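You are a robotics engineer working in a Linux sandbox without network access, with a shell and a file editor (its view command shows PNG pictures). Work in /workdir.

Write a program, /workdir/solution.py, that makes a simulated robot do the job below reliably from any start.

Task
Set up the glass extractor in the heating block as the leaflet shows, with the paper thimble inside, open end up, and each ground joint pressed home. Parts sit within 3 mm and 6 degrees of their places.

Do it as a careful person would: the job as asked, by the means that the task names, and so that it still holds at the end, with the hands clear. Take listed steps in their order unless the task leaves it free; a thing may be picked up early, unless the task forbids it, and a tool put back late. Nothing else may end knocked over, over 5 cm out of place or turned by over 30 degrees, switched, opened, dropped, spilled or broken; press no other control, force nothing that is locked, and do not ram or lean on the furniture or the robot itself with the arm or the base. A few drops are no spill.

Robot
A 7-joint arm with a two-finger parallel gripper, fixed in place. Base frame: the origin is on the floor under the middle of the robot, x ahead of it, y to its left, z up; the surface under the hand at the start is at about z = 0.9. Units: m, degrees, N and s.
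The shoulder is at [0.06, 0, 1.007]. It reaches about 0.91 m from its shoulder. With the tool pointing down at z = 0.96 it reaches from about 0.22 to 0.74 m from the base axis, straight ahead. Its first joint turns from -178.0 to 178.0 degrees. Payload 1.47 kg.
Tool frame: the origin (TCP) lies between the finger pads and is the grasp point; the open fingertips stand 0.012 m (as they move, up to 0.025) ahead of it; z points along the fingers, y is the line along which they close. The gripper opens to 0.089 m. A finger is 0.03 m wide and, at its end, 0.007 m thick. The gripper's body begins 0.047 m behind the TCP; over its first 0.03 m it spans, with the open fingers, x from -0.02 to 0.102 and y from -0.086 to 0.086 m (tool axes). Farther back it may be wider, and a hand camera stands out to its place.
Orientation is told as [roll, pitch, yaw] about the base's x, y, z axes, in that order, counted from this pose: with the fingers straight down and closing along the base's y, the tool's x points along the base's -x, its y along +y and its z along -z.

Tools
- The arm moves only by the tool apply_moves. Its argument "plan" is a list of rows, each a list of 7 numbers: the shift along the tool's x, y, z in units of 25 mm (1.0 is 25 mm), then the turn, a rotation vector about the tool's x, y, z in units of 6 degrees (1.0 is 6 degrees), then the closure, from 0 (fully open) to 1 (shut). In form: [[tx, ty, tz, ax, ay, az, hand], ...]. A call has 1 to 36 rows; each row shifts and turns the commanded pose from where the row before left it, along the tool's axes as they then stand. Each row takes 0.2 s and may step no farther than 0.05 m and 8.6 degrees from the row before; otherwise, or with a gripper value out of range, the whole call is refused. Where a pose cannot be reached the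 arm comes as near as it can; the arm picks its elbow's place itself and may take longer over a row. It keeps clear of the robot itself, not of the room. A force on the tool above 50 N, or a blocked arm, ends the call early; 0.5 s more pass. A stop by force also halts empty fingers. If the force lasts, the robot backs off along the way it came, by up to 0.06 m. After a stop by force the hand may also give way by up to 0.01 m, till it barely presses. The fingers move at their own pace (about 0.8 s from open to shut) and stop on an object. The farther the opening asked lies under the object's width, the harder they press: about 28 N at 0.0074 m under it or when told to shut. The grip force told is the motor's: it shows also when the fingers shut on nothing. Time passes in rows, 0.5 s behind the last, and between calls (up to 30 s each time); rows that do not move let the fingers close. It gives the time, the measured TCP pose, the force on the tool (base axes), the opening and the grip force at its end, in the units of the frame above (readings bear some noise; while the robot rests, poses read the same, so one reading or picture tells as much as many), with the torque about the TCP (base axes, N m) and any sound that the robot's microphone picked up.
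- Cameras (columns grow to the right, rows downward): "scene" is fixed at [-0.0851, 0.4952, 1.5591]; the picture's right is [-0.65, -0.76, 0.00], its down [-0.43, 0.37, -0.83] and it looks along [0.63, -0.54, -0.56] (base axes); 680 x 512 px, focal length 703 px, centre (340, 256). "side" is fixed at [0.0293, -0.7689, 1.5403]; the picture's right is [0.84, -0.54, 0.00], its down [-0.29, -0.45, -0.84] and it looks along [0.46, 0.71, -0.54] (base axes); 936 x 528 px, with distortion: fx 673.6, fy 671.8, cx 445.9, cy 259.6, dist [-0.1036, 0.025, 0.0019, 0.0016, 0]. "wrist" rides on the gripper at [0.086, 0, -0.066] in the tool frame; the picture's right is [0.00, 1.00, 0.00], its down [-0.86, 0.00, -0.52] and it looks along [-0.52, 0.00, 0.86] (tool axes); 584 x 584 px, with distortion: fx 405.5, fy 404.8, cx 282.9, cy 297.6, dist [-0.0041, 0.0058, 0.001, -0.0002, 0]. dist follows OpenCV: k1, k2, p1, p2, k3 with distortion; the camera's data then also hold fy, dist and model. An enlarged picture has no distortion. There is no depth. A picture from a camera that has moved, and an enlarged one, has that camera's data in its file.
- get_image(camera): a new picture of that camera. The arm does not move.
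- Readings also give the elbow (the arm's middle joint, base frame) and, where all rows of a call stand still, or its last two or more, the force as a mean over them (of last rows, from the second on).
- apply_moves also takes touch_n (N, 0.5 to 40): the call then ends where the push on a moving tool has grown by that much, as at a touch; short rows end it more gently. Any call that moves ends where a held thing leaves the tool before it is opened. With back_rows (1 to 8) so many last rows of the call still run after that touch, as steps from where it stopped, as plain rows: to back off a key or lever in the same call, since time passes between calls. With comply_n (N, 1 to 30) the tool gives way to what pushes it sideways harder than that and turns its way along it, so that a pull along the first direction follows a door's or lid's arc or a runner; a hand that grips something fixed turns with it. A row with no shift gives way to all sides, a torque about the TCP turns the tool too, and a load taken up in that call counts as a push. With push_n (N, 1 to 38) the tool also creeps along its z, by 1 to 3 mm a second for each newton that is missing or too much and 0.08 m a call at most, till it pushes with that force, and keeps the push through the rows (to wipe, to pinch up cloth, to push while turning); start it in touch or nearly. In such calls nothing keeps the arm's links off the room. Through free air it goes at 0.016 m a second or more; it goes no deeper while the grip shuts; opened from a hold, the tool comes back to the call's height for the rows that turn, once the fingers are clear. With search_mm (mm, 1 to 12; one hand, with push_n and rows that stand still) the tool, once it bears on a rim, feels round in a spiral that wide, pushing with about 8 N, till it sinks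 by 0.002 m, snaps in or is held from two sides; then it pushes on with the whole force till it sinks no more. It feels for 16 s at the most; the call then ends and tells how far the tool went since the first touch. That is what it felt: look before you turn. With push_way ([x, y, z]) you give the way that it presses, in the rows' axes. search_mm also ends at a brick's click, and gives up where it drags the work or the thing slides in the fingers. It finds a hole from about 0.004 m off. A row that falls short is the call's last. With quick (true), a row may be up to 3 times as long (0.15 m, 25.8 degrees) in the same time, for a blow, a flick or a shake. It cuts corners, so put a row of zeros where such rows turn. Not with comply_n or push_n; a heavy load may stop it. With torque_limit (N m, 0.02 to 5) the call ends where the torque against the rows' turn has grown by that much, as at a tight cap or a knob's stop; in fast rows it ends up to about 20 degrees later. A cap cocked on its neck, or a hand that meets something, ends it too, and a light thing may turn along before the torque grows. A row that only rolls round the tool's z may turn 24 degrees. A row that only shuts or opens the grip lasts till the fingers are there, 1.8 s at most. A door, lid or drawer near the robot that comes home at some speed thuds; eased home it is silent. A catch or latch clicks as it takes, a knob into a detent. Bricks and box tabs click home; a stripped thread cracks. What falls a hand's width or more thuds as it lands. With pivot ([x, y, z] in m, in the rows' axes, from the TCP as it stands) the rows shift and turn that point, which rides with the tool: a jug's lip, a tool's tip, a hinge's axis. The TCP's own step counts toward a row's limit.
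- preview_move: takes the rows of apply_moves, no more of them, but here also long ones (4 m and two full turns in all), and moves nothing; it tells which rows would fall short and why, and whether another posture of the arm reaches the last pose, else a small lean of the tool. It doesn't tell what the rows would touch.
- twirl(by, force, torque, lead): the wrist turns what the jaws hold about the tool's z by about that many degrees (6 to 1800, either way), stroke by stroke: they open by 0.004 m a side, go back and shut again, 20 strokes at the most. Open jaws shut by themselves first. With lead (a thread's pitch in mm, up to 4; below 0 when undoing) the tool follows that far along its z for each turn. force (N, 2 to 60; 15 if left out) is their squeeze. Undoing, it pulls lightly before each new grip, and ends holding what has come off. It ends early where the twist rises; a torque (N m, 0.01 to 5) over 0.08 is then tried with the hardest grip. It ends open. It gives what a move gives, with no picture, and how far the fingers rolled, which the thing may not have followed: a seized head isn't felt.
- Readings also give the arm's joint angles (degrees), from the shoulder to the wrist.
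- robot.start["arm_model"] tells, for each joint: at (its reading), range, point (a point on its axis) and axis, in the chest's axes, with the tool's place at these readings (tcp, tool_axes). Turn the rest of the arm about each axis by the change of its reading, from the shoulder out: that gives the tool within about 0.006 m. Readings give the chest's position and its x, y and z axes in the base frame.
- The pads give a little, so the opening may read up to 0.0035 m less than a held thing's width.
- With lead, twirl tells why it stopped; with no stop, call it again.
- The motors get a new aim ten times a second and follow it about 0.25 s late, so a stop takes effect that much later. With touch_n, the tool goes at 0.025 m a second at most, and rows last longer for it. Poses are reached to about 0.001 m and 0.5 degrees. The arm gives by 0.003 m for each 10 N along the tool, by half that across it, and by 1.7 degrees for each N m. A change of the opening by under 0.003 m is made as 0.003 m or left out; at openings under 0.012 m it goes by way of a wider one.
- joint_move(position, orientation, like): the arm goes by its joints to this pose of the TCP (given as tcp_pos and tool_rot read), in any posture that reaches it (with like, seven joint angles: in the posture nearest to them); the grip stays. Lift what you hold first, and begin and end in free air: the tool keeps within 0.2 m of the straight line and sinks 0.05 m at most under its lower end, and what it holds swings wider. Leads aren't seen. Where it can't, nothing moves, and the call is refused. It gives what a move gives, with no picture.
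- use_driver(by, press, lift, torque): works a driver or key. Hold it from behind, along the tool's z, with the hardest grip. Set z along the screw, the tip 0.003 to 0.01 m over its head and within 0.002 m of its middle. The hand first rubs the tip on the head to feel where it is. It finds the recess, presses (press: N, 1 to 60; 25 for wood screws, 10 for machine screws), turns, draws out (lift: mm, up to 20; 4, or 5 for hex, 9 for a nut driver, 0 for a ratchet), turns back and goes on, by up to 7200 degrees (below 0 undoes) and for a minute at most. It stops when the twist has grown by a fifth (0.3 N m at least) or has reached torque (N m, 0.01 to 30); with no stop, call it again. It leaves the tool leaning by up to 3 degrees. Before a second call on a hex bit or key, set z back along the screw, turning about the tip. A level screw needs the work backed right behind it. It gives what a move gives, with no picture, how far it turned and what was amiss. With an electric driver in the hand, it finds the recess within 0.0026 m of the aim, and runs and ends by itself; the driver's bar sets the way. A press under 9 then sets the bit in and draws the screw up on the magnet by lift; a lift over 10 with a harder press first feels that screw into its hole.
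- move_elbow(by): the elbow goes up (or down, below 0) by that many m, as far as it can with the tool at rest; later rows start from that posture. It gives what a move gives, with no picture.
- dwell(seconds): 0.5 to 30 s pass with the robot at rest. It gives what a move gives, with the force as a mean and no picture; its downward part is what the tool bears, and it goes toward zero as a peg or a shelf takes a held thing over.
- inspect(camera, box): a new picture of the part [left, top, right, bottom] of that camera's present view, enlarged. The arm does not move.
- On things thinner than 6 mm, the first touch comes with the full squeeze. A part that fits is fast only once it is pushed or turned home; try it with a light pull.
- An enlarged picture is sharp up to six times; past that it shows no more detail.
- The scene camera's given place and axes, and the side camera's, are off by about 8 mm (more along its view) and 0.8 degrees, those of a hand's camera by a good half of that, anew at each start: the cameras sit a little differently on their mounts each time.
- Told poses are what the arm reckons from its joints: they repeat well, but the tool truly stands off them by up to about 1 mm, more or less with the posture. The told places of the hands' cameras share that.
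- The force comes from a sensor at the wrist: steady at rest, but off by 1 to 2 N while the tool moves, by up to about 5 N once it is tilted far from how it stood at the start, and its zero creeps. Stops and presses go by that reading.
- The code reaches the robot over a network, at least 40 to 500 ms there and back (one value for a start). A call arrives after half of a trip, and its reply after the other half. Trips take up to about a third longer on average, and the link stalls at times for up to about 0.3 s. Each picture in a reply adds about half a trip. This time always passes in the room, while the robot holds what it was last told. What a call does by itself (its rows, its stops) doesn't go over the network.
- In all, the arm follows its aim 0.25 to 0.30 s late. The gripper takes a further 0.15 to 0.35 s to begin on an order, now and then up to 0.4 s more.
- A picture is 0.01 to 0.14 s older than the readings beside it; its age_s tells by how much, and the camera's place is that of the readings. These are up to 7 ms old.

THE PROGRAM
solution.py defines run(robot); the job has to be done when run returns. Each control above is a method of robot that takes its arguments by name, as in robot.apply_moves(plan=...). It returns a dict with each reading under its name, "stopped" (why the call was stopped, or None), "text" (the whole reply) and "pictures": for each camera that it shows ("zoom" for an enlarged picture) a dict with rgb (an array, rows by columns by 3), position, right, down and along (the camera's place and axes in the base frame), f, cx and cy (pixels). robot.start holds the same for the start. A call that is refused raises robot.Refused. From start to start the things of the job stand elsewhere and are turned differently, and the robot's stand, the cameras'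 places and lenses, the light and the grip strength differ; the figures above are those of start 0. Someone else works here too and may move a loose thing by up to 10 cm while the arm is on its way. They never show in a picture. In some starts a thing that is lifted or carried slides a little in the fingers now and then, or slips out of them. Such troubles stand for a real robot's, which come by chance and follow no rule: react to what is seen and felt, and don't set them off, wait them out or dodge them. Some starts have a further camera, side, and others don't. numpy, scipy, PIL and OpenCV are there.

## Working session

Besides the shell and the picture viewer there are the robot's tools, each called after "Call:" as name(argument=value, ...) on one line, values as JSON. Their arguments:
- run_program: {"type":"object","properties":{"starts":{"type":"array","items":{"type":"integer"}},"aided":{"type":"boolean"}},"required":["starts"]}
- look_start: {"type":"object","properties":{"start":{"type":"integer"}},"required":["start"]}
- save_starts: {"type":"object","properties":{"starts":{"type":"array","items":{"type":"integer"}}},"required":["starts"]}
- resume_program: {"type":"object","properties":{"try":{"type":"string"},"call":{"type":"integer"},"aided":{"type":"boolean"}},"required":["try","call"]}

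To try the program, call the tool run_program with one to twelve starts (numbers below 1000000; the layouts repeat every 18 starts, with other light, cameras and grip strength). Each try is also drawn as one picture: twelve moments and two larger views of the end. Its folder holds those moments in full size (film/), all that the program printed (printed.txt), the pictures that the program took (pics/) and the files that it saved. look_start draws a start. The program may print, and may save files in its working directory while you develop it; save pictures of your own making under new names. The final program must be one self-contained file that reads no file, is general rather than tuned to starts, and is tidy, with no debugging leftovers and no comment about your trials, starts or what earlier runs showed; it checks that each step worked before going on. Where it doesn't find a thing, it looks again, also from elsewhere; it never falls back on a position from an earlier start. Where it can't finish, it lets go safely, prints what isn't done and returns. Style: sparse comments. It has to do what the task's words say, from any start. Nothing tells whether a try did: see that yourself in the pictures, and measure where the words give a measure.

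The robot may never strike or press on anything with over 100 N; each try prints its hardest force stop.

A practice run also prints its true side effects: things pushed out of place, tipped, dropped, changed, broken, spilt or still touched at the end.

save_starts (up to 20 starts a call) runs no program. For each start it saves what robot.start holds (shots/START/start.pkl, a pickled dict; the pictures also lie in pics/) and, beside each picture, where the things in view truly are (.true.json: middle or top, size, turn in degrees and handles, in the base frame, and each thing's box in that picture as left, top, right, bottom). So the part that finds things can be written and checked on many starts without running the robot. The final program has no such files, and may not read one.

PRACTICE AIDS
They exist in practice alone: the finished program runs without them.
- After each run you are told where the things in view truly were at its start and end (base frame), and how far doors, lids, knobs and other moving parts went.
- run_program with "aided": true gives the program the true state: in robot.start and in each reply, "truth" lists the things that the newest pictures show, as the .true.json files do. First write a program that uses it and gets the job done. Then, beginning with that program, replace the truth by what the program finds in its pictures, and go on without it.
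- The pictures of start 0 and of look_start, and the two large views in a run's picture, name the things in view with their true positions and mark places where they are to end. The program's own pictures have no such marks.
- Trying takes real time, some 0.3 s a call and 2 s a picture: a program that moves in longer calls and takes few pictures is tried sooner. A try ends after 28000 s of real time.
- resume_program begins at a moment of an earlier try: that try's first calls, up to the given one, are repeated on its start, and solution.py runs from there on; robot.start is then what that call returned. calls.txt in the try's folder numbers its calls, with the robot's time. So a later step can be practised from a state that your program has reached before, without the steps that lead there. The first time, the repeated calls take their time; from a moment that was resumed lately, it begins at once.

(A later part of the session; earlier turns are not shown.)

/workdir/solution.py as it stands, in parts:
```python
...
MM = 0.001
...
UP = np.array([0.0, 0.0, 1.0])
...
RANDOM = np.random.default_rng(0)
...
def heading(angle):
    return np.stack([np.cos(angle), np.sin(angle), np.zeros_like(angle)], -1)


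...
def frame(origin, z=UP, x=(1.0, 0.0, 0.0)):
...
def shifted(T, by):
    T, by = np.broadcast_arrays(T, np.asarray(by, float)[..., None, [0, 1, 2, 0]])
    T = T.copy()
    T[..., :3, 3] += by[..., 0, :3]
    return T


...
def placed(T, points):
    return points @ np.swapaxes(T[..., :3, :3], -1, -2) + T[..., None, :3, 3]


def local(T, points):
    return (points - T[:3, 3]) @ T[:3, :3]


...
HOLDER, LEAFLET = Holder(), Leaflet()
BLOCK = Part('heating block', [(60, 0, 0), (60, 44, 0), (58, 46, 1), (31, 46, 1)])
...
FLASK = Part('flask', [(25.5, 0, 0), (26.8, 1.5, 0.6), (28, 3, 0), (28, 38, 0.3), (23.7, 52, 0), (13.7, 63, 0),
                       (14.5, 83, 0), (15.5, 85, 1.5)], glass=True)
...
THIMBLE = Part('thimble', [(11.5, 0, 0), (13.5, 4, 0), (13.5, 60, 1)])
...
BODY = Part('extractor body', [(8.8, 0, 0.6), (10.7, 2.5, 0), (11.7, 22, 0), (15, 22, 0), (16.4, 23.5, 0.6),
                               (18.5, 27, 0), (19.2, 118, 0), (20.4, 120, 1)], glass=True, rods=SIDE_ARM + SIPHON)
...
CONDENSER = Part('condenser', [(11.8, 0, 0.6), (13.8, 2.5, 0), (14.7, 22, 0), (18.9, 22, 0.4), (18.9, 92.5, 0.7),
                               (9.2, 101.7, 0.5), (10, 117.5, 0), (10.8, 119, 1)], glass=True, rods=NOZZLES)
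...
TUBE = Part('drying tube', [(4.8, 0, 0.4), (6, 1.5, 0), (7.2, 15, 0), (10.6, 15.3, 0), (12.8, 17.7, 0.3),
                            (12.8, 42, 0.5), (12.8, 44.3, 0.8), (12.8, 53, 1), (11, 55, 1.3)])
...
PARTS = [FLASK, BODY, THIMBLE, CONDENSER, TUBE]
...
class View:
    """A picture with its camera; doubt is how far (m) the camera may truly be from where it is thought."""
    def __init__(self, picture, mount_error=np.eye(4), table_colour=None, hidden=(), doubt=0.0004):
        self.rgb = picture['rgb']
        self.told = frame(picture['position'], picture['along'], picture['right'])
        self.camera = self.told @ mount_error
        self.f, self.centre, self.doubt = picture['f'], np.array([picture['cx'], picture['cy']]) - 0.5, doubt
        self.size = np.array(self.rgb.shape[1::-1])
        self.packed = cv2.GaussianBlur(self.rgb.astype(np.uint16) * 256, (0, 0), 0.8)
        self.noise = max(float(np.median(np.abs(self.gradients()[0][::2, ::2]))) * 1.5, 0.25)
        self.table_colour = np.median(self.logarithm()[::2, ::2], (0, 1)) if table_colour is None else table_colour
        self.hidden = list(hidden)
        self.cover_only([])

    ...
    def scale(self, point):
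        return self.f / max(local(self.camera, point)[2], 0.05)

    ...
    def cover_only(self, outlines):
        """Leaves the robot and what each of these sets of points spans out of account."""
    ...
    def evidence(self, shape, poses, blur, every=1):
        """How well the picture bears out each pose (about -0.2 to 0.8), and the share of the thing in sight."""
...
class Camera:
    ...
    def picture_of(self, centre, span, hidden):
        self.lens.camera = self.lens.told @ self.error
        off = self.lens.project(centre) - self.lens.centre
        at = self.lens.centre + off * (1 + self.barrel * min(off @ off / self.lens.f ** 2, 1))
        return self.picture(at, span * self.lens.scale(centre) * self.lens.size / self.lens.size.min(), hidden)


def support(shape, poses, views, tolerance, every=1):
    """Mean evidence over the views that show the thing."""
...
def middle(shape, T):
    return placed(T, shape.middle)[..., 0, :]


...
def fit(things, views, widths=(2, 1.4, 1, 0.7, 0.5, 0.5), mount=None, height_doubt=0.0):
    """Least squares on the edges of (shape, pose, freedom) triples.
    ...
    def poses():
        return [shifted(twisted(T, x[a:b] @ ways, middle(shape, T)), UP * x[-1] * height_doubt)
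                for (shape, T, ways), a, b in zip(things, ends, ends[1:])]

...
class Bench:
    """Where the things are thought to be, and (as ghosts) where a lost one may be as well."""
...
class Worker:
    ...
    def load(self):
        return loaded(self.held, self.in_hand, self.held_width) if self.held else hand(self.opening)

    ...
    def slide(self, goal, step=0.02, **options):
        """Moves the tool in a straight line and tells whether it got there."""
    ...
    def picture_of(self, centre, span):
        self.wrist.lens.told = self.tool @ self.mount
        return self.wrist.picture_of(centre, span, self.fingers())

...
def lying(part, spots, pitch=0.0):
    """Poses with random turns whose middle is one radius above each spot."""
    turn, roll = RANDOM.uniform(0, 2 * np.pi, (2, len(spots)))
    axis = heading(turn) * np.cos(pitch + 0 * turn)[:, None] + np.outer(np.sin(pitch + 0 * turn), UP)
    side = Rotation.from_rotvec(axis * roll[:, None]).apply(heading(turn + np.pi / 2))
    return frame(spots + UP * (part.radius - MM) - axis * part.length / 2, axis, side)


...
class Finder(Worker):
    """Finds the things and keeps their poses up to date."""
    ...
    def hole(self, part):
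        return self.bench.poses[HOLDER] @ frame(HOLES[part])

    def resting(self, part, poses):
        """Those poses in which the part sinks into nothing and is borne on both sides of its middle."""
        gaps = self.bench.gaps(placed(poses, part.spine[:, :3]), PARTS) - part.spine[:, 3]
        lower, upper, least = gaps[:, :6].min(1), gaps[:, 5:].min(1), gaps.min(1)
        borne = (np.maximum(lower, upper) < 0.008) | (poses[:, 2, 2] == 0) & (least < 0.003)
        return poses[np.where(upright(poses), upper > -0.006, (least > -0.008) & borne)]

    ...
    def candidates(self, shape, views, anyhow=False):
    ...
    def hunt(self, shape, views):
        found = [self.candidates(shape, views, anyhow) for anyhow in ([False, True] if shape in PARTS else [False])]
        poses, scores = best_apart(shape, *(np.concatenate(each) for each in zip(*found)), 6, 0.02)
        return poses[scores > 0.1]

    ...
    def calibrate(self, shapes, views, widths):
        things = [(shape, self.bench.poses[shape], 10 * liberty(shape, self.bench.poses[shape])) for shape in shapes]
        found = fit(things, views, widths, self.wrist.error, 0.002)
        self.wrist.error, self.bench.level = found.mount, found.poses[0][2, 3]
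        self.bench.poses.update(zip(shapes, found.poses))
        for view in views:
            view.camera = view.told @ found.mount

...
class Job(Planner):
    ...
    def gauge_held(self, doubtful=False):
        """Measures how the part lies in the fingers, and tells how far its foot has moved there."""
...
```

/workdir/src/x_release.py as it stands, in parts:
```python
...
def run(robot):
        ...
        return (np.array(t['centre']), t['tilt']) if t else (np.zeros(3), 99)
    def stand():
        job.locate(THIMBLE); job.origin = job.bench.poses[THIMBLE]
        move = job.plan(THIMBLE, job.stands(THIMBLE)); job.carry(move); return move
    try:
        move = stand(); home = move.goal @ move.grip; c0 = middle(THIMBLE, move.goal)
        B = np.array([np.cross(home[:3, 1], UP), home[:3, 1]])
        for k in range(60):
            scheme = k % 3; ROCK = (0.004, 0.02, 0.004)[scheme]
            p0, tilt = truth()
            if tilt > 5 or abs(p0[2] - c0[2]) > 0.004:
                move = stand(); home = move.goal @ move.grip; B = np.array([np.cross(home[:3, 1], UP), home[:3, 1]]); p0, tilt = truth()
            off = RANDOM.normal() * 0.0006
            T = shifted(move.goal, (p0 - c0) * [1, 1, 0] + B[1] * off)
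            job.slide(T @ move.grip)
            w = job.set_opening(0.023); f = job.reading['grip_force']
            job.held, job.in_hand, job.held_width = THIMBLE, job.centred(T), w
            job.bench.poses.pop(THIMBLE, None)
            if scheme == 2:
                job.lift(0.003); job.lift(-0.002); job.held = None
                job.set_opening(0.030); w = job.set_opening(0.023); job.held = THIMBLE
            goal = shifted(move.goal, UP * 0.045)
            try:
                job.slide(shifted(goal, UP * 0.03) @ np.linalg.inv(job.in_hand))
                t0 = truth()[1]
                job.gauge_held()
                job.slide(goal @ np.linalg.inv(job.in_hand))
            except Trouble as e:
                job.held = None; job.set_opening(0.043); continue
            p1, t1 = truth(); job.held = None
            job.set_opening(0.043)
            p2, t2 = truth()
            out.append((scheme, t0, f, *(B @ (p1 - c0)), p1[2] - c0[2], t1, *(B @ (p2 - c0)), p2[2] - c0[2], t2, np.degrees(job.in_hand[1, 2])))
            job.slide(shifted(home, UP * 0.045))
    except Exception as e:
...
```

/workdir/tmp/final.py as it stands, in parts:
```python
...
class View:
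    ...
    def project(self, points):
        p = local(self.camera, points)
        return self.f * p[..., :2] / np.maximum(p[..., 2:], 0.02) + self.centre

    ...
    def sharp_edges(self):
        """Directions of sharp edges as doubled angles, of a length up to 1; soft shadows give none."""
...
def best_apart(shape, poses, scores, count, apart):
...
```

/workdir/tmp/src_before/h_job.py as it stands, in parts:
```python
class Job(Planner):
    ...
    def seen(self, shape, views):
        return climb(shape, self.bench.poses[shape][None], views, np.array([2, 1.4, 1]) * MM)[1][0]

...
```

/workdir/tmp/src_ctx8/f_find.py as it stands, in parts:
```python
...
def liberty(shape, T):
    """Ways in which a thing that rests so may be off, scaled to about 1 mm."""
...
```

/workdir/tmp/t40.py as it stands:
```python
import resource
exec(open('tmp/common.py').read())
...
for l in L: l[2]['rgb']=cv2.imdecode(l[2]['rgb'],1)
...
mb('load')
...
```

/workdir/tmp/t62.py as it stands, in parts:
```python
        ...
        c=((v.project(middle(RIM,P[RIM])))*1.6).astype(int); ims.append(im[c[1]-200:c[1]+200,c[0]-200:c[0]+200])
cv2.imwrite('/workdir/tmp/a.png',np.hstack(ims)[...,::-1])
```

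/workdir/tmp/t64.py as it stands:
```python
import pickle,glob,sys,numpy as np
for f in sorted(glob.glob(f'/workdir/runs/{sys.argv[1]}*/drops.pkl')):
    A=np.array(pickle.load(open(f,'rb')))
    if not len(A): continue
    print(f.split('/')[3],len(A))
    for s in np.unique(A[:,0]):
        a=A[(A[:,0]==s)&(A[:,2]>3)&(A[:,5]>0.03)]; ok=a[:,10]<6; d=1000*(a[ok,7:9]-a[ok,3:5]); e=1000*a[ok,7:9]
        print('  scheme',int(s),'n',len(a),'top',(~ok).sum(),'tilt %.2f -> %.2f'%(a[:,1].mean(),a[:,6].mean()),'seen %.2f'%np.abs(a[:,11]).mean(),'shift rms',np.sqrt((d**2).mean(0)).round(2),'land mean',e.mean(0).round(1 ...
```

```bash
cd /workdir; cp tmp/final_v1.py solution.py; python3 tmp/t64.py 041
```

```text
041_start1 60
  scheme 0 n 20 top 0 tilt 0.90 -> 0.70 seen 0.09 shift rms [0.63 1.25] land mean [-0.2  1.6] sd [0.77 0.91]
  scheme 1 n 20 top 0 tilt 0.85 -> 0.25 seen 0.48 shift rms [0.72 1.43] land mean [-0.6  2. ] sd [0.63 1.21]
  scheme 2 n 20 top 0 tilt 0.50 -> 0.50 seen 0.06 shift rms [0.39 1.12] land mean [-0.2  1.5] sd [0.45 0.9 ]
041_start11 60
  scheme 0 n 20 top 0 tilt 0.70 -> 0.70 seen 0.11 shift rms [0.48 1.37] land mean [ 0.1 -1.2] sd [0.51 1.08]
  scheme 1 n 20 top 0 tilt 0.65 -> 0.20 seen 0.50 shift rms [0.62 1.13] land mean [ 0.1 -1.2] sd [0.49 1.15]
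  scheme 2 n 20 top 0 tilt 0.20 -> 0.40 seen 0.07 shift rms [0.38 0.45] land mean [ 0.  -0.7] sd [0.57 0.47]
041_start5 60
  scheme 0 n 20 top 0 tilt 0.50 -> 0.60 seen 0.08 shift rms [0.41 0.73] land mean [0.  0.2] sd [0.58 0.58]
  scheme 1 n 20 top 0 tilt 0.95 -> 0.35 seen 0.56 shift rms [0.45 1.3 ] land mean [0.1 0.2] sd [0.55 1.28]
  scheme 2 n 20 top 0 tilt 0.40 -> 0.45 seen 0.06 shift rms [0.64 0.89] land mean [0.1 0.4] sd [0.76 0.72]
041_start8 2
  scheme 0 n 1 top 0 tilt 0.00 -> 0.00 seen 0.04 shift rms [1.15 0.83] land mean [ 1.2 -0.4] sd [0. 0.]
  scheme 1 n 1 top 0 tilt 0.00 -> 0.00 seen 0.31 shift rms [0. 0.] land mean [0.1 0.4] sd [0. 0.]
```

```bash
cd /workdir; cat > tmp/t66.py <<'EOF'
import sys,glob,json,numpy as np,cv2
sys.path.insert(0,'/workdir')
from solution import *
c=np.array([0.571,-0.146,0.949]); ims=[]
for f in sorted(glob.glob('/workdir/runs/041_start8/pics/*zoom.json'))[60:]:
    j=json.load(open(f)); T=frame(j['position'],j['along'],j['right']); p=local(T,c)
    u=j['f']*p[:2]/p[2]+[j['cx'],j['cy']]
    if p[2]>0 and (u>30).all() and (u<554).all():
        im=cv2.imread(f[:-4]+'png'); r=int(0.07*j['f']/p[2])
        im=cv2.resize(cv2.getRectSubPix(im,(2*r,2*r),tuple(map(float,u))),(200,200)); cv2.putText(im,f.split('/')[-1][:3],(3,14),0,0.5,(0,0,255),1); ims.append(im)
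print(len(ims)); ims=ims[:24]
while len(ims)%6: ims.append(0*ims[0])
cv2.imwrite('/workdir/tmp/a.png',np.vstack([np.hstack(ims[k:k+6]) for k in range(0,len(ims),6)]))
EOF
python3 tmp/t66.py
```

```text
6
```

View /workdir/tmp/a.png

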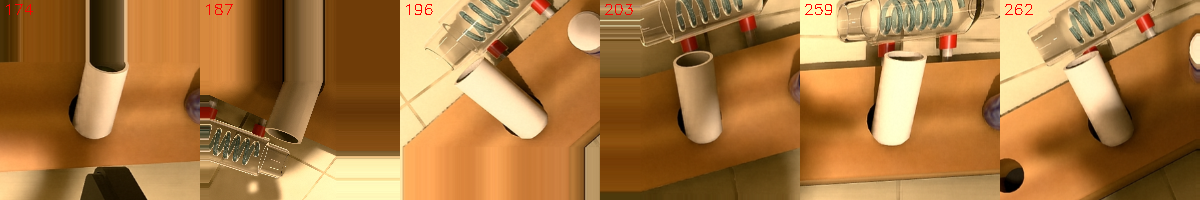

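```bash
cd /workdir; cat > tmp/t67.py <<'EOF'
import sys,glob,json,numpy as np,cv2,pickle
sys.path.insert(0,'/workdir')
import solution as S
from solution import *
run='/workdir/runs/041_start8'
fs=sorted(glob.glob(run+'/pics/*zoom.json')); J={int(f.split('/')[-1][:3]):json.load(open(f)) for f in fs}
over=[n for n,j in J.items() if j['along'][2]<-0.999 and j['position'][2]>1.3]
print(over)
def V(n,tc=None):
    j=dict(J[n]); j['rgb']=cv2.imread(f'{run}/pics/{n:03d}_zoom.png')[...,::-1].copy(); return View(j,table_colour=tc,doubt=0.0006)
first=[V(n) for n in over[:16]]; tc=np.median([v.table_colour for v in first],0)
F=Finder.__new__(Finder); F.wrist=type('W',(),{})(); F.wrist.error=np.eye(4)
at=lambda x,y,a:frame(np.array([x,y,0.9]),UP,heading(np.radians(np.array(a,float))))
F.bench=Bench(None,0.9,{BLOCK:at(.509,.129,94),HOLDER:at(.559,-.146,-85),LEAFLET:at(.77,.202,-86)})
F.calibrate([BLOCK,HOLDER,LEAFLET],first,(6,4,3,2,1.4,1,0.7)); err=F.wrist.error
F.bench.poses[TUBE]=F.hole(TUBE); F.backdrop=[]
for v in first: v.table_colour=tc
for part in (CONDENSER,FLASK,THIMBLE,BODY): F.bench.poses[part]=F.candidates(part,first)[0][0]
for v in first: v.cover_only([placed(F.bench.poses[p],p.skin) for p in PARTS])
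del F.bench.poses[THIMBLE]; F.backdrop=first
later=over[16:]; c=np.array([0.571,-0.146,0.949])
sweeps=[later[:16],later[16:36],later[36:]]
pickle.dump((F.bench.poses,F.bench.level,err,tc,over),open('/workdir/tmp/t67.pkl','wb'))
for sw in sweeps:
    vs=[V(n,tc) for n in sw]
    for v in vs: v.camera=v.told@err
    P,sc=F.candidates(THIMBLE,vs,True); print([(middle(THIMBLE,T).round(3).tolist(),round(s,2)) for T,s in zip(P,sc)])
    g=lying(THIMBLE,np.array([.571,-.146,.936])+RANDOM.normal(size=(4000,3))*[.003,.003,0])
    for tol in (3,1):
        s=support(THIMBLE.fallen,g,vs,tol*MM); print('   true place tol',tol,round(s.max(),2),'resting',len(F.resting(THIMBLE,g[[s.argmax()]])),[ (n,np.round(v.evidence(THIMBLE.fallen,g[[s.argmax()]],tol*MM*v.scale(c)),2).ravel().tolist()) for n,v in zip(sw,vs) if v.evidence(THIMBLE.fallen,g[[s.argmax()]],2)[1][0]>0])
EOF
python3 tmp/t67.py
```

```text
[3, 4, 6, 7, 9, 10, 11, 12, 15, 16, 17, 18, 20, 21, 22, 23, 161, 162, 163, 164, 166, 167, 168, 169, 171, 172, 173, 174, 176, 177, 178, 179, 191, 192, 193, 194, 196, 197, 198, 199, 201, 202, 203, 204, 206, 207, 208, 209, 211, 212, 213, 214, 252, 253, 254, 255, 257, 258, 259, 260, 262, 263, 264, 265, 267, 268, 269, 270]
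[([0.649, -0.201, 0.912], np.float64(0.09)), ([0.648, -0.198, 0.912], np.float64(0.09)), ([0.459, 0.278, 0.913], np.float64(0.08)), ([0.457, 0.278, 0.912], np.float64(0.08))]
   true place tol 3 0.01 resting 1 [(162, [-0.03, 0.67]), (166, [-0.06, 0.41]), (167, [-0.03, 0.59]), (173, [-0.02, 0.2]), (174, [0.15, 0.82])]
   true place tol 1 0.02 resting 1 [(162, [-0.03, 0.68]), (166, [-0.05, 0.41]), (167, [-0.04, 0.59]), (173, [-0.01, 0.16]), (174, [0.16, 0.84])]
[([0.085, 0.38, 0.911], np.float64(0.29)), ([0.134, 0.391, 0.913], np.float64(0.26)), ([0.078, 0.379, 0.911], np.float64(0.25)), ([0.285, 0.537, 0.913], np.float64(0.2))]
   true place tol 3 0.05 resting 1 [(196, [0.14, 0.99]), (203, [-0.04, 1.0]), (208, [0.0, 0.23]), (209, [0.01, 0.33])]
   true place tol 1 0.05 resting 1 [(196, [0.22, 1.0]), (203, [-0.09, 1.0]), (208, [-0.0, 0.21]), (209, [0.01, 0.33])]
[([0.136, 0.333, 0.912], np.float64(0.31)), ([0.132, 0.334, 0.912], np.float64(0.27)), ([0.444, 0.289, 0.912], np.float64(0.23)), ([0.444, 0.288, 0.912], np.float64(0.22))]
   true place tol 3 0.05 resting 1 [(259, [0.05, 1.0]), (262, [0.01, 0.99]), (267, [0.06, 0.57])]
   true place tol 1 0.06 resting 1 [(259, [-0.01, 1.0]), (262, [0.09, 0.98]), (267, [0.06, 0.57])]
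```

```bash
cd /workdir; cat >> tmp/t67.py <<'EOF'
ims=[]
for n in (196,203,259,262):
    col=[]
    for forget in (0,1):
        v=V(n,tc); v.camera=v.told@err
        if forget: v.forget(first,F.bench.level)
        e=v.evidence(THIMBLE.fallen,g,3*MM*v.scale(c))[0]; T=g[e.argmax()]
        print(n,forget,round(e.max(),2),middle(THIMBLE,T).round(3),end=' | ')
        u=v.project(c); r=int(0.07*v.scale(c)); m=np.uint8(np.clip(np.linalg.norm(v.sharp_edges(),axis=2)*255,0,255))
        col.append(cv2.resize(cv2.getRectSubPix(cv2.cvtColor(m,cv2.COLOR_GRAY2BGR),(2*r,2*r),tuple(map(float,u))),(240,240)))
    ims.append(np.vstack(col))
cv2.imwrite('/workdir/tmp/a.png',np.hstack(ims))
EOF
sed -i 's/^for sw in sweeps:/g=lying(THIMBLE,np.array([.571,-.146,.936])+RANDOM.normal(size=(4000,3))*[.003,.003,0])\nfor sw in sweeps[:int(sys.argv[1])]:/' tmp/t67.py; python3 tmp/t67.py 0 | tail -1
```

```text
196 0 0.32 [ 0.569 -0.144  0.948] | 196 1 0.19 [ 0.57  -0.144  0.948] | 203 0 0.27 [ 0.571 -0.144  0.948] | 203 1 0.09 [ 0.57  -0.144  0.948] | 259 0 0.33 [ 0.569 -0.145  0.948] | 259 1 0.12 [ 0.569 -0.145  0.948] | 262 0 0.3 [ 0.567 -0.146  0.948] | 262 1 0.09 [ 0.566 -0.145  0.948] | 
```

View /workdir/tmp/a.png

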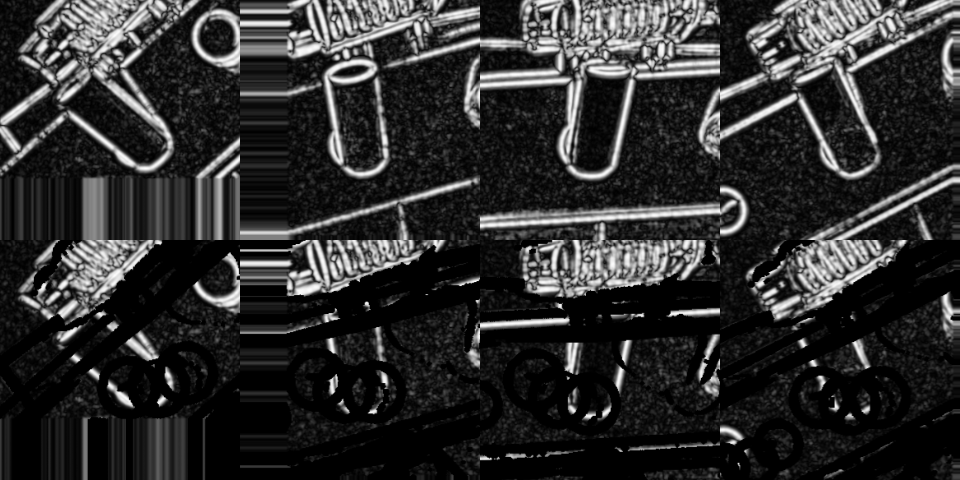

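```bash
cd /workdir; grep -l "hunt\|candidates" tmp/t*.py | tr '\n' ' '; ls -t tmp/t5*.py | head -12 | tr '\n' ' '; grep -n "note(" src/f_find.py src/h_job.py src/e_robot.py | cut -c1-150; ls runs | cut -c1-3 | uniq -c | tail -22 | tr '\n' ' '; nproc; free -g | head -2
```

```text
tmp/t17.py tmp/t19.py tmp/t20.py tmp/t40.py tmp/t67.py tmp/t69.py tmp/t70.py tmp/t71.py tmp/t84.py tmp/t85.py tmp/t57.py tmp/t53.py tmp/t56.py tmp/t55.py tmp/t54.py tmp/t52.py tmp/t51.py tmp/t50.py tmp/t5.py src/f_find.py:179:            self.note('confirm', shape, T, sureness)
src/f_find.py:189:        self.note('candidate', shape, poses[0], scores[0], scores * 10)
src/f_find.py:235:        self.note('align', BLOCK, self.bench.poses[BLOCK], camera.name, *scores, camera.error[:3, 3] * 1000, np.degrees(turn_between
src/f_find.py:259:                self.note('survey', shape, poses[0], scores[0])
src/f_find.py:272:            self.note('survey', part, poses[0], scores[0])
src/f_find.py:279:        self.note('calibrated', BLOCK, self.bench.poses[BLOCK], 0)
src/h_job.py:32:        self.note('hover', part, T, score)
src/h_job.py:40:        self.note('block', BLOCK, poses[0], scores * 10, np.linalg.norm(poses[:, :3, 3] - T[:3, 3], axis=1) * 1000)
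src/h_job.py:90:        self.note('held', part, found, scores[0] - (0.1 if doubtful else 0.13), max(scores[1:]), local(T, fits[0].poses[0][:3, 3]) * 1
src/h_job.py:123:            self.note('lower', self.held, self.tool @ self.in_hand, proud * 1000, offset * 1000)
src/h_job.py:150:        self.note('move', move.part, move.goal, move)
src/h_job.py:233:            self.note('move', part, move.goal, move)
src/h_job.py:300:            job.note('trouble', BLOCK, np.eye(4), str(trouble) if isinstance(trouble, Trouble) else 'EXC ' + traceback.format_exc()[-
      4 020       6 021       6 022       8 023       6 024       8 025       8 026       1 027       7 028       8 029       4 030       4 031       4 032       8 033      10 034       2 035      12 036      12 037      12 038       3 039       3 040       4 041 2
               total        used        free      shared  buff/cache   available
Mem:               3           0           3           0           0           3
```

```bash
cd /workdir; cat tmp/t40.py | cut -c1-260; grep -H " candidate " runs/0[1-3]*/log.txt | cut -c6-125 | tail -50
```

```text
import resource
exec(open('tmp/common.py').read())
mb('import')
st,L,N=pickle.load(open('runs/023_start13/log.pkl','rb')); L=L[:20]
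for l in L: l[2]['rgb']=cv2.imdecode(l[2]['rgb'],1)
print(L[0][2]['rgb'].shape,L[17][2]['rgb'].shape)
TC[0]=N[-1][5]; r=R(); r.start=st; w=Job(r); w.wrist.table_colour=TC[0]; w.note=lambda *a:None
mb('load')
views=[mkview(l) for l in L[:16]]; mb('views')
for shape in (BLOCK,HOLDER,LEAFLET):
    p,s=w.candidates(shape,views); w.bench.poses[shape]=p[0]; mb(shape.name+' %.3f'%s[0])
for v in views: v.cover_only([])
w.calibrate([BLOCK,HOLDER,LEAFLET],views,(6,4,3,2,1.4,1)); mb('cal'); print(w.wrist.error[:3,3]*1000)
for shape in (TUBE,CONDENSER,FLASK,THIMBLE,BODY):
    p,s=w.candidates(shape,views); w.bench.poses[shape]=p[0]; mb(shape.name+' %.3f'%s[0])
w.candidates(BODY,views,True); mb('anyhow')
031_start19/log.txt:24 t225 p71 candidate flask e[-0.7  0.3 -3.6] tilt 88.7/90 0.30 [3.  0.8 0.7 0.  0.  0. ]
031_start19/log.txt:57 t548 p144 candidate thimble e[ 0.2 -0.6 -0.7] tilt 0.0/0 0.46 [4.6 1.2 1.2 0.2 0.  0. ]
031_start19/log.txt:86 t858 p211 candidate tube e[-1.4 -0.5 -1.6] tilt 89.4/90 0.57 [5.7 3.8 3.7 2.3 2.  1.8]
031_start2/log.txt:24 t239 p71 candidate tube e[0.7 0.3 0.8] tilt 0.0/0 0.25 [2.5 1.2 1.2 1.2 1.1 0. ]
031_start2/log.txt:26 t288 p89 candidate flask e[ 203.8 -112.2   34.7] tilt 92.3/90 0.05 [0.5 0.4 0.4 0.4 0.  0. ]
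031_start2/log.txt:27 t326 p109 candidate flask e[-524.6 -452.4   -1.7] tilt 89.1/90 0.20 [2.  1.9 1.8 1.8 0.4 0.4]
031_start2/log.txt:32 t419 p133 candidate flask e[-352.6  138.2   -1.3] tilt 98.1/90 0.16 [1.6 1.5 1.3 1.3 0.2 0.1]
031_start2/log.txt:44 t566 p173 candidate flask e[ 190.1 -109.8   35.5] tilt 91.1/90 0.05 [0.5 0.5 0.4 0.4 0.  0. ]
031_start2/log.txt:45 t604 p193 candidate flask e[-524.7 -451.5   -1.9] tilt 92.4/90 0.20 [2.  1.9 1.7 1.7 0.4 0.4]
031_start2/log.txt:50 t686 p217 candidate flask e[-4.629e+02 -3.793e+02  1.000e-01] tilt 90.2/90 0.19 [1.9 1.4 1.3 1.2 0
031_start2/log.txt:62 t852 p257 candidate tube e[0.8 0.5 0.8] tilt 0.0/0 0.24 [2.4 1.3 1.3 1.2 1.2 0.1]
031_start2/log.txt:64 t903 p275 candidate flask e[ 195.1 -105.6   34.1] tilt 90.6/90 0.04 [0.4 0.4 0.4 0.4 0.  0. ]
031_start2/log.txt:65 t940 p295 candidate flask e[-5.248e+02 -4.528e+02 -5.000e-01] tilt 90.2/90 0.20 [2.  1.9 1.9 1.8 0
031_start2/log.txt:70 t1021 p319 candidate flask e[-330.8  138.2   -1.4] tilt 97.5/90 0.19 [1.9 1.6 1.4 1.4 0.2 0.1]
031_start2/log.txt:82 t1174 p359 candidate flask e[ 0.  -0.2 -0.7] tilt 88.8/90 0.28 [2.8 1.5 1.4 1.3 0.2 0.2]
031_start2/log.txt:115 t1552 p432 candidate thimble e[ 0.2  0.3 -1. ] tilt 94.1/90 0.30 [3.  2.  0.6 0.6 0.  0. ]
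031_start2/log.txt:126 t1700 p469 candidate thimble e[ 0.9  2.3 -0.6] tilt 90.9/90 0.36 [3.6 3.1 1.2 1.1 0.  0. ]
031_start2/log.txt:161 t2113 p545 candidate tube e[ 0.6 -0.1  0.6] tilt 93.4/90 0.58 [5.8 5.2 4.8 4.8 3.  1.9]
031_start4/log.txt:19 t214 p57 candidate block e[-0.1  0.9 -0.7] dyaw 55.6 tilt 0.0/0 0.66 [6.6 2.1 2.  1.9]
031_start4/log.txt:26 t319 p89 candidate flask e[ 0.8  0.  -1.3] tilt 90.2/90 0.30 [3.  0.7 0.7 0.7 0.  0. ]
031_start4/log.txt:59 t766 p162 candidate thimble e[ 0.4  0.5 -0.7] tilt 0.0/0 0.51 [5.1 2.  1.9 1.8 1.4 0.2]
031_start4/log.txt:89 t1192 p232 candidate tube e[ 1.1 -0.5 -1.2] tilt 89.2/90 0.61 [6.1 4.1 3.9 3.1 1.6]
032_start13/log.txt:10 t85 p40 candidate body e[-53.5 816.4   1.7] dyaw -154.4 tilt 85.7/89 0.42 [4.2 4.2 3.9 3.7 3.6]
032_start16/log.txt:29 t280 p81 candidate block e[2.1 0.8 0.5] dyaw -9.8 tilt 0.0/0 0.67 [6.7 1.4 1.3 1.3]
032_start5/log.txt:37 t310 p92 candidate body e[ 3.1 -0.8  6.1] dyaw 7.8 tilt 85.5/89 0.47 [4.7 2.9 2.2 2.1]
033_start46/log.txt:13 t116 p46 candidate tube e[-55.4 137.  -33.4] tilt 64.7/0 0.37 [3.7 2.8 2.7 2.6 1.1 0.8]
033_start46/log.txt:19 t192 p76 candidate tube e[-49.3 153.4 -40.6] tilt 95.3/0 0.38 [3.8 3.3 3.2 2.1 0.8 0.5]
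033_start46/log.txt:24 t261 p100 candidate tube e[-53.1  85.6 -35.5] tilt 87.2/0 0.43 [4.3 3.4 3.  2.8 2.4 1. ]
033_start46/log.txt:40 t400 p145 candidate body e[-0.8 -0.2 -1.3] dyaw -0.2 tilt 90.3/89 0.39 [3.9 2.8 2.2]
033_start46/log.txt:77 t785 p224 candidate tube e[274.6 135.6 -15.8] tilt 41.7/0 0.10 [1.  0.9 0.9 0.8 0.8 0. ]
033_start46/log.txt:78 t817 p244 candidate tube e[-0.6 -0.4  0.5] tilt 0.0/0 0.17 [1.7 1.1 1.1 1.  0.8 0.1]
033_start46/log.txt:83 t894 p268 candidate tube e[0.1 0.3 0.5] tilt 0.0/0 0.18 [1.8 1.  1.  0.9 0.9 0.3]
033_start51/log.txt:10 t92 p40 candidate body e[5.5 4.8 0.2] dyaw -177.5 tilt 87.6/89 0.49 [4.9 4.  3.6 3.5 3.4 3.3]
033_start51/log.txt:17 t194 p72 candidate body e[0.5 0.4 3.8] dyaw 1.7 tilt 88.6/89 0.50 [5.  4.2 3.5 3.4]
033_start51/log.txt:22 t272 p96 candidate body e[ 6.8  3.7 -0.8] dyaw -179.9 tilt 90.2/89 0.52 [5.2 4.1 4.  3.7 3.6]
033_start51/log.txt:41 t448 p147 candidate body e[ 4.3  4.2 -2. ] dyaw -170.3 tilt 87.6/89 0.42 [4.2 2.1]
033_start51/log.txt:45 t520 p173 candidate body e[-0.4 -0.6 -0.2] dyaw -0.0 tilt 88.7/89 0.44 [4.4 3.6 3.2 3.2 2.9]
033_start51/log.txt:51 t623 p199 candidate body e[ 2.   1.3 -1.6] dyaw 0.8 tilt 90.0/89 0.47 [4.7 3.6 3.1]
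033_start51/log.txt:63 t782 p239 candidate body e[5.8 4.7 4.6] dyaw 179.1 tilt 87.3/89 0.44 [4.4 2.9 2.1]
033_start51/log.txt:67 t860 p265 candidate body e[-1.1 -0.8  0.8] dyaw -0.1 tilt 88.7/89 0.44 [4.4 3.5 3.2 2.9]
033_start51/log.txt:72 t944 p289 candidate body e[-0.   0.3 -0.3] dyaw -2.5 tilt 88.8/89 0.53 [5.3 3.4 3.2]
034_start53/log.txt:10 t121 p40 candidate body e[-4.  -7.2 -0.4] dyaw -177.9 tilt 85.5/89 0.39 [3.9 3.8 3.4 3.3 3.2]
034_start60/log.txt:16 t150 p54 candidate flask e[0.7 0.4 0.5] tilt 0.0/0 0.44 [4.4 1.5 1.2 0.2 0.  0. ]
036_start66/log.txt:65 t544 p143 candidate condenser e[16.  12.4 -8.1] dyaw 0.3 tilt 87.7/90 0.53 [5.3 2.5]
036_start68/log.txt:73 t580 p155 candidate condenser e[-4.2  3.6 14.6] dyaw -89.2 tilt 42.8/136 0.50 [5.  2.8 2. ]
036_start69/log.txt:10 t81 p40 candidate body e[-0.6 -1.7  1.5] dyaw -0.0 tilt 89.3/89 0.41 [4.1 3.5 3.3 3.1 3.1 3.1]
036_start70/log.txt:68 t612 p150 candidate condenser e[  2.   19.7 -22.7] dyaw -124.1 tilt 87.0/120 0.73 [7.3 4.9 1.1]
036_start71/log.txt:10 t93 p40 candidate body e[-0.5 -1.2 -1.4] dyaw -0.8 tilt 88.1/89 0.43 [4.3 4.2 4.2 3.7 3.6]
036_start72/log.txt:10 t95 p40 candidate body e[-200.5 -153.5   -2.9] dyaw -7.5 tilt 96.1/89 0.43 [4.3 3.9 3.8 3.8 3.7 3
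036_start73/log.txt:16 t127 p54 candidate flask e[ 0.9 -0.2  0.2] tilt 0.0/0 0.38 [3.8 2.3 1.3 0.  0.  0. ]
```

```bash
cd /workdir; cat tmp/common.py | cut -c1-220 | head -30; cat > tmp/t68.py <<'EOF'
import sys,glob,pickle,numpy as np,cv2
sys.path.insert(0,'/workdir')
from solution import *
NM={FLASK:'extraction flask',THIMBLE:'paper thimble',BODY:'extractor body',CONDENSER:'coil condenser',TUBE:'drying tube'}
SH={s.name:s for s in PARTS+[BLOCK,HOLDER,LEAFLET]}
def mk(l,err,tc):
    p=dict(l[2]); p['rgb']=cv2.imdecode(p['rgb'],1); return View(p,err,tc,l[4][2],l[4][3])
for run in sys.argv[1:]:
    st,L,N=pickle.load(open(f'/workdir/runs/{run}/log.pkl','rb'))
    al=next(i for i,n in enumerate(N) if n[0]=='align'); back=None; seen=[]
    for i,n in enumerate(N):
        if n[0]!='candidate' or i<al or SH[n[1]] not in PARTS: continue
        shape,p=SH[n[1]],n[3]; k=p
        while L[k-1][2]['along'][2]<-0.999 and L[k-1][2]['position'][2]>1.3 and p-k<20: k-=1
        if p-k not in (16,20): continue
        c=np.array(L[p-1][3][NM[shape]]['centre'])
        if sum(np.linalg.norm(c-s)<0.005 for s in seen)>=2: continue
        seen.append(c)
        F=Finder.__new__(Finder); poses={SH[a]:T for a,T in n[6].items()}; F.bench=Bench(None,poses[HOLDER][2,3],poses)
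        first={SH[a]:T for a,T in N[al][6].items()}; line=f'{run} {i} {shape.name[-7:]:8}'
        for spare in (PARTS,PARTS+[HOLDER,BLOCK],None):
            F.backdrop=[mk(l,n[4],n[5]) for l in L[:16]] if spare else []
            for v in F.backdrop: v.cover_only([placed(first[s],s.skin) for s in spare])
            P,sc=F.hunt(shape,[mk(l,n[4],n[5]) for l in L[k:p]])
            good=np.linalg.norm(middle(shape,P)-c,axis=1)<0.035 if len(P) else np.zeros(0,bool)
            line+=' | %s %.2f f %.2f'%((good.argmax(),sc[good.argmax()],sc[~good].max(initial=0)) if good.any() else ('-',0,sc.max(initial=0)))
        print(line,flush=True)
EOF
(timeout 1500 python3 tmp/t68.py 031_start19 031_start4 033_start46 034_start60 036_start73 036_start66 > tmp/o1.txt 2>&1 &); timeout 570 python3 tmp/t68.py 031_start2 036_start68 036_start70 > tmp/o2.txt 2>&1; cat tmp/o1.txt tmp/o2.txt
```

```text
import os; os.environ['OPENBLAS_NUM_THREADS']='1'
for f in ['a_geo','b_parts','c_vision','d_arm','e_robot','dbg']+['f_find','g_plan','h_job']: exec(open(f'/workdir/src/{f}.py').read())
exec(open('/workdir/src/x_collect.py').read().split('class Spy')[0])
cv2.setNumThreads(1)
np.set_printoptions(precision=2,suppress=True,linewidth=170)
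TC=[None]
def mkview(l,M=np.eye(4),doubt=0.0004):
    if len(l)>4: return View(l[2],M if l[0]=='wrist' else l[4][0],TC[0] if l[0]=='wrist' else l[4][1],l[4][2],l[4][3])
    T=tool_pose(l[1]); w=l[1]['grip_width']
    return View(l[2],M,TC[0],[placed(T,(FINGER_OUTLINE+[0,w/2,tips_ahead(w)])*[1,side,1]) for side in (1,-1)],doubt)
def load(n):
    st,L=pickle.load(open(f'/workdir/data/{n}.pkl','rb'))
    TC[0]=np.median([View(l[2]).table_colour for l in L[:4]],0)
    return st,L,{NAMES[k]:t for k,t in L[-1][3].items() if k in NAMES}
def pmap(f,xs):
    import multiprocessing as mp
    with mp.Pool(2) as p: return p.map(f,xs,1)
class R: pass
SH={s.name:s for s in NAMES.values()}
def loadrun(d):
    import glob
    d=sorted(glob.glob('/workdir/runs/'+d+'*'))[-1] if not d.startswith('/') and not os.path.exists('/workdir/runs/'+d) else os.path.join('/workdir/runs',d)
    st,L,N=pickle.load(open(d+'/log.pkl','rb'))
    for l in L: l[2]['rgb']=cv2.imdecode(l[2]['rgb'],1)
    TC[0]=N[-1][5]
    r=R(); r.start=st; w=Job(r); w.wrist.table_colour=TC[0]; w.note=lambda *a:None
    return w,L,N
def at(w,N,i):
    tag,name,T,np_,M,tc,P,ih=N[i]; w.bench.poses={SH[k]:v for k,v in P.items()}; w.wrist.error=M; w.in_hand=ih
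    if name in('holder','heating block') and tag=='confirm': w.bench.poses[SH[name]]=T
Traceback (most recent call last):
  File "/workdir/tmp/t68.py", line 24, in <module>
    P,sc=F.hunt(shape,[mk(l,n[4],n[5]) for l in L[k:p]])
    ^^^^
ValueError: too many values to unpack (expected 2)
```

```bash
cd /workdir; pkill -f t68.py; python3 - <<'EOF'
s=open('tmp/t68.py').read()
s=s.replace("import sys,glob","import os; os.environ['OPENBLAS_NUM_THREADS']='1'\nimport sys,glob").replace("NM={","cv2.setNumThreads(1)\nNM={")
s=s.replace("P,sc=F.hunt(shape,[mk(l,n[4],n[5]) for l in L[k:p]])","vs=[mk(l,n[4],n[5]) for l in L[k:p]]; P,sc=best_apart(shape,*(np.concatenate(e) for e in zip(*[F.candidates(shape,vs,a) for a in (False,True)])),6,0.02)")
open('tmp/t68.py','w').write(s)
EOF
(timeout 2500 python3 tmp/t68.py 031_start19 031_start4 033_start46 034_start60 036_start73 036_start66 > tmp/o1.txt 2>&1 &); timeout 2500 python3 tmp/t68.py 031_start2 036_start68 036_start70 > tmp/o2.txt 2>&1; while pgrep -f t68.py >/dev/null; do sleep 5; done; cat tmp/o1.txt tmp/o2.txt
```

```text
Still running in the background as job /tmp/bash_jobs.1000/3c5de4993b52 (pid 26545).
```

```bash
cd /workdir; ps aux | grep t68 | grep -v grep | cut -c1-160; cat tmp/o1.txt tmp/o2.txt
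```

```text
agent    26550  0.0  0.0   7696  3196 ?        S    03:29   0:00 timeout 2500 python3 tmp/t68.py 031_start19 031_start4 033_start46 034_start60 036_start73 036_
031_start19 24 flask    | 0 0.35 f 0.00 | 0 0.34 f 0.00 | 0 0.50 f 0.40
031_start19 57 thimble  | 0 0.45 f 0.11 | 0 0.45 f 0.15 | 0 0.48 f 0.28
031_start19 86 ng tube  | 0 0.57 f 0.00 | 0 0.57 f 0.00 | 0 0.65 f 0.00
031_start4 26 flask    | 0 0.29 f 0.07 | 0 0.29 f 0.21 | 0 0.37 f 0.27
031_start4 59 thimble  | 0 0.48 f 0.20 | 0 0.47 f 0.24 | 0 0.53 f 0.29
031_start4 89 ng tube  | 0 0.69 f 0.00 | 0 0.69 f 0.00 | 0 0.69 f 0.00
033_start46 40 or body  | 0 0.39 f 0.00 | 0 0.38 f 0.00 | 0 0.41 f 0.35
033_start46 77 ng tube  | 4 0.07 f 0.09 | 0 0.12 f 0.09 | 0 0.12 f 0.10
033_start46 78 ng tube  | 0 0.17 f 0.11 | 0 0.20 f 0.11 | 0 0.19 f 0.14
034_start60 16 flask    | 0 0.44 f 0.00 | 0 0.43 f 0.18 | 0 0.49 f 0.28
036_start73 16 flask    | 0 0.37 f 0.00 | 0 0.38 f 0.14 | 0 0.42 f 0.27
031_start2 24 ng tube  | 0 0.25 f 0.12 | 0 0.33 f 0.16 | 0 0.34 f 0.27
031_start2 26 flask    | 0 0.29 f 0.05 | 0 0.28 f 0.18 | 0 0.31 f 0.25
031_start2 27 flask    | 0 0.27 f 0.20 | - 0.00 f 0.22 | 0 0.35 f 0.33
031_start2 62 ng tube  | 0 0.24 f 0.13 | 0 0.32 f 0.17 | 0 0.33 f 0.27
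031_start2 115 thimble  | 0 0.29 f 0.14 | - 0.00 f 0.21 | 0 0.43 f 0.25
031_start2 126 thimble  | 0 0.36 f 0.00 | 0 0.36 f 0.21 | 0 0.40 f 0.28
036_start68 73 ndenser  | 0 0.48 f 0.31 | 0 0.54 f 0.20 | 0 0.44 f 0.19
036_start70 68 ndenser  | 0 0.70 f 0.12 | 0 0.71 f 0.12 | 0 0.71 f 0.27
```

```bash
cd /workdir; pkill -f t68.py; kill -- -$(cat /tmp/bash_jobs.1000/3c5de4993b52/pid) 2>/dev/null; sed -n 128,140p src/f_find.py | cut -c1-130; sed -n 186,200p src/f_find.py; python3 - <<'EOF'
s=open('src/x_release.py').read()
s=s.replace("ROCK = (0.004, 0.02, 0.004)[scheme]","pass")
s=s.replace("            job.slide(T @ move.grip)\n","""            if scheme:
                job.slide(shifted(T @ move.grip, UP * 0.05))
                T = fit([(THIMBLE, T, liberty(THIMBLE, T))], [job.picture_of(middle(THIMBLE, T), THIMBLE.span + 0.015)], (1, 0.7, 0.5)).poses[0]
                job.slide(shifted(T @ move.grip, UP * 0.04))
            job.slide(T @ move.grip)
""").replace("                job.gauge_held()\n","")
open('src/x_release.py','w').write(s)
EOF
cp tmp/final_v1.py solution.py; cat src/x_release.py >> solution.py; python3 -c "import solution"
```

```text
    def candidates(self, shape, views, anyhow=False):
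        model = shape.fallen if anyhow else shape
        density, tolerance = SEARCHES.get(model, (1e5, 3))
        bare = [shape] + [BLOCK, HOLDER] * (anyhow or shape is TUBE) + [BODY] * (not anyhow)
        for view in views:
            view.cover_only([placed(T, other.skin) for other, T in self.bench.poses.items() if other not in bare])
            view.forget(self.backdrop if shape in PARTS else [], self.bench.level)
        spots = self.spots([view.camera[:3, 3] for view in views], 0.3, density)
        batches = (self.guesses(shape, batch, anyhow) for batch in np.array_split(spots, len(spots) // 20000 + 1))
        poses = np.vstack([batch[np.argsort(-support(model, batch, views, tolerance * MM, 3))[:1500]]
                           for batch in batches])
        poses, scores = search(model, poses, views, tolerance * MM, 6)
        if shape is HOLDER:
    def hunt(self, shape, views):
        found = [self.candidates(shape, views, anyhow) for anyhow in ([False, True] if shape in PARTS else [False])]
        poses, scores = best_apart(shape, *(np.concatenate(each) for each in zip(*found)), 6, 0.02)
        self.note('candidate', shape, poses[0], scores[0], scores * 10)
        return poses[scores > 0.1]

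    def leads(self, shape):
        """Where a thing may be: first where it was last seen or put, then all over the bench."""
        yield from [T for other, T in self.bench.ghosts if other is shape]
        for sweep in range(3):
            yield from self.hunt(shape, self.overview(sweep))

    def locate(self, shape):
        self.set_opening(OPEN)
        if shape in self.bench.poses:
```

Call:
run_program(starts=[1,5,11,15], aided=true)

```text
start 1: the program ran to its end; ended at 972 s after 887 calls; force stops 0; side effects: none; picture: runs/042_start1/film.png
truly, at the start (base frame, m): heating block middle [0.476, -0.062, 0.923], turned 96.0 degrees; extraction flask middle [0.554, 0.327, 0.942], turned -40.0 degrees; paper thimble middle [0.54, 0.185, 0.93], turned 21.0 degrees; extractor body middle [0.628, 0.094, 0.918], turned -32.0 degrees; coil condenser middle [0.522, 0.051, 0.915], turned -48.0 degrees; drying tube middle [0.617, -0.258, 0.948], turned -85.0 degrees
truly, at the end (base frame, m): heating block middle [0.476, -0.062, 0.923], turned 96.0 degrees; extraction flask middle [0.554, 0.327, 0.942], turned -40.0 degrees; paper thimble middle [0.608, -0.179, 0.934], turned 5.0 degrees; extractor body middle [0.628, 0.094, 0.918], turned -32.0 degrees; coil condenser middle [0.522, 0.051, 0.915], turned -48.0 degrees; drying tube middle [0.617, -0.258, 0.948], turned -85.0 degrees; glassware holder middle [0.609, -0.178, 0.918], turned -85.0 degrees; leaflet middle [0.831, 0.079, 1.033], turned -90.0 degrees; filter flask middle [0.842, -0.551, 1.02], turned 90.0 degrees
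truly, parts that move: jet pump knob turns from 0 (shut) to 180 (open) degrees: 0 at the start, 0 to 0 on the way, 0 at the end

start 5: the program ran to its end; ended at 929 s after 893 calls; force stops 0; side effects: none; picture: runs/042_start5/film.png
truly, at the start (base frame, m): heating block middle [0.411, -0.041, 0.923], turned 151.0 degrees; extraction flask middle [0.548, -0.099, 0.942], turned -138.0 degrees; paper thimble middle [0.457, 0.121, 0.93], turned 85.0 degrees; extractor body middle [0.38, -0.384, 0.918], turned 156.0 degrees; coil condenser middle [0.364, -0.235, 0.915], turned 118.0 degrees; drying tube middle [0.527, -0.408, 0.948], turned -100.0 degrees
truly, at the end (base frame, m): heating block middle [0.411, -0.041, 0.923], turned 151.0 degrees; extraction flask middle [0.535, -0.155, 0.942], turned -141.0 degrees; paper thimble middle [0.54, -0.329, 0.934], turned 37.0 degrees; extractor body middle [0.38, -0.384, 0.918], turned 156.0 degrees; coil condenser middle [0.364, -0.235, 0.915], turned 118.0 degrees; drying tube middle [0.527, -0.408, 0.948], turned -100.0 degrees; glassware holder middle [0.541, -0.329, 0.918], turned -100.0 degrees; leaflet middle [0.75, -0.187, 1.033], turned -86.0 degrees

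start 11: the program ran to its end; ended at 1005 s after 892 calls; force stops 0; side effects: none; picture: runs/042_start11/film.png
truly, at the start (base frame, m): heating block middle [0.47, 0.01, 0.923], turned -107.0 degrees; extraction flask middle [0.597, 0.24, 0.942], turned 119.0 degrees; paper thimble middle [0.582, -0.051, 0.93], turned -88.0 degrees; extractor body middle [0.481, 0.213, 0.918], turned 118.0 degrees; coil condenser middle [0.617, 0.029, 0.915], turned -61.0 degrees; drying tube middle [0.542, -0.31, 0.948], turned -97.0 degrees; glassware holder middle [0.552, -0.231, 0.918], turned -97.0 degrees
truly, at the end (base frame, m): heating block middle [0.47, 0.01, 0.923], turned -107.0 degrees; extraction flask middle [0.597, 0.24, 0.942], turned 119.0 degrees; paper thimble middle [0.551, -0.23, 0.934], turned -105.0 degrees; extractor body middle [0.481, 0.213, 0.918], turned 118.0 degrees; coil condenser middle [0.617, 0.029, 0.915], turned -61.0 degrees; drying tube middle [0.542, -0.31, 0.948], turned -97.0 degrees; glassware holder middle [0.552, -0.231, 0.918], turned -97.0 degrees; leaflet middle [0.832, -0.015, 1.033], turned -99.0 degrees

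start 15: the program ran to its end; ended at 833 s after 878 calls; force stops 0; side effects: none; picture: runs/042_start15/film.png
truly, at the start (base frame, m): heating block middle [0.515, 0.009, 0.923], turned 72.0 degrees; extraction flask middle [0.534, 0.189, 0.942], turned 147.0 degrees; paper thimble middle [0.663, 0.21, 0.93], turned -98.0 degrees; extractor body middle [0.672, -0.136, 0.918], turned -142.0 degrees; coil condenser middle [0.699, -0.015, 0.919], turned 147.0 degrees; drying tube middle [0.603, -0.346, 0.948], turned -91.0 degrees
truly, at the end (base frame, m): heating block middle [0.515, 0.009, 0.923], turned 72.0 degrees; extraction flask middle [0.534, 0.189, 0.942], turned 147.0 degrees; paper thimble middle [0.605, -0.266, 0.934], turned -125.0 degrees; extractor body middle [0.672, -0.136, 0.918], turned -142.0 degrees; coil condenser middle [0.699, -0.015, 0.919], turned 147.0 degrees; drying tube middle [0.603, -0.346, 0.948], turned -91.0 degrees; glassware holder middle [0.604, -0.266, 0.918], turned -91.0 degrees; leaflet middle [0.829, -0.011, 1.033], turned -91.0 degrees; filter flask middle [0.892, -0.601, 1.02], turned 90.0 degrees
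```

```bash
cd /workdir; cp tmp/final_v1.py solution.py; python3 tmp/t64.py 042
```

```text
042_start1 60
  scheme 0 n 20 top 0 tilt 0.90 -> 0.90 seen 0.00 shift rms [0.68 1.37] land mean [-0.4  1.8] sd [0.76 0.74]
  scheme 1 n 20 top 0 tilt 0.50 -> 0.60 seen 0.00 shift rms [0.44 0.81] land mean [0.  1.4] sd [0.68 0.68]
  scheme 2 n 20 top 0 tilt 0.25 -> 0.40 seen 0.00 shift rms [0.46 0.59] land mean [0.2 1.2] sd [0.58 0.46]
042_start11 60
  scheme 0 n 20 top 0 tilt 0.70 -> 0.70 seen 0.00 shift rms [0.63 0.81] land mean [0.2 0.8] sd [0.93 0.68]
  scheme 1 n 20 top 0 tilt 0.35 -> 0.40 seen 0.00 shift rms [0.43 0.64] land mean [-0.1  0.4] sd [0.64 0.58]
  scheme 2 n 20 top 0 tilt 0.30 -> 0.35 seen 0.00 shift rms [0.39 0.45] land mean [-0.2  0.5] sd [0.63 0.49]
042_start15 58
  scheme 0 n 19 top 0 tilt 0.68 -> 0.84 seen 0.00 shift rms [0.61 0.92] land mean [ 0.1 -0.4] sd [0.61 0.75]
  scheme 1 n 19 top 0 tilt 0.58 -> 0.47 seen 0.00 shift rms [0.7  0.59] land mean [ 0.7 -0.3] sd [0.57 0.59]
  scheme 2 n 20 top 0 tilt 0.30 -> 0.45 seen 0.00 shift rms [0.23 0.31] land mean [ 0.7 -0.4] sd [0.67 0.54]
042_start5 60
  scheme 0 n 20 top 0 tilt 0.55 -> 0.55 seen 0.00 shift rms [0.46 0.86] land mean [-0.6  0.2] sd [0.78 0.74]
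  scheme 1 n 20 top 0 tilt 0.30 -> 0.45 seen 0.00 shift rms [0.58 0.64] land mean [0.2 0.2] sd [0.65 0.56]
  scheme 2 n 20 top 0 tilt 0.35 -> 0.40 seen 0.00 shift rms [0.37 0.56] land mean [0.2 0.1] sd [0.54 0.44]
```

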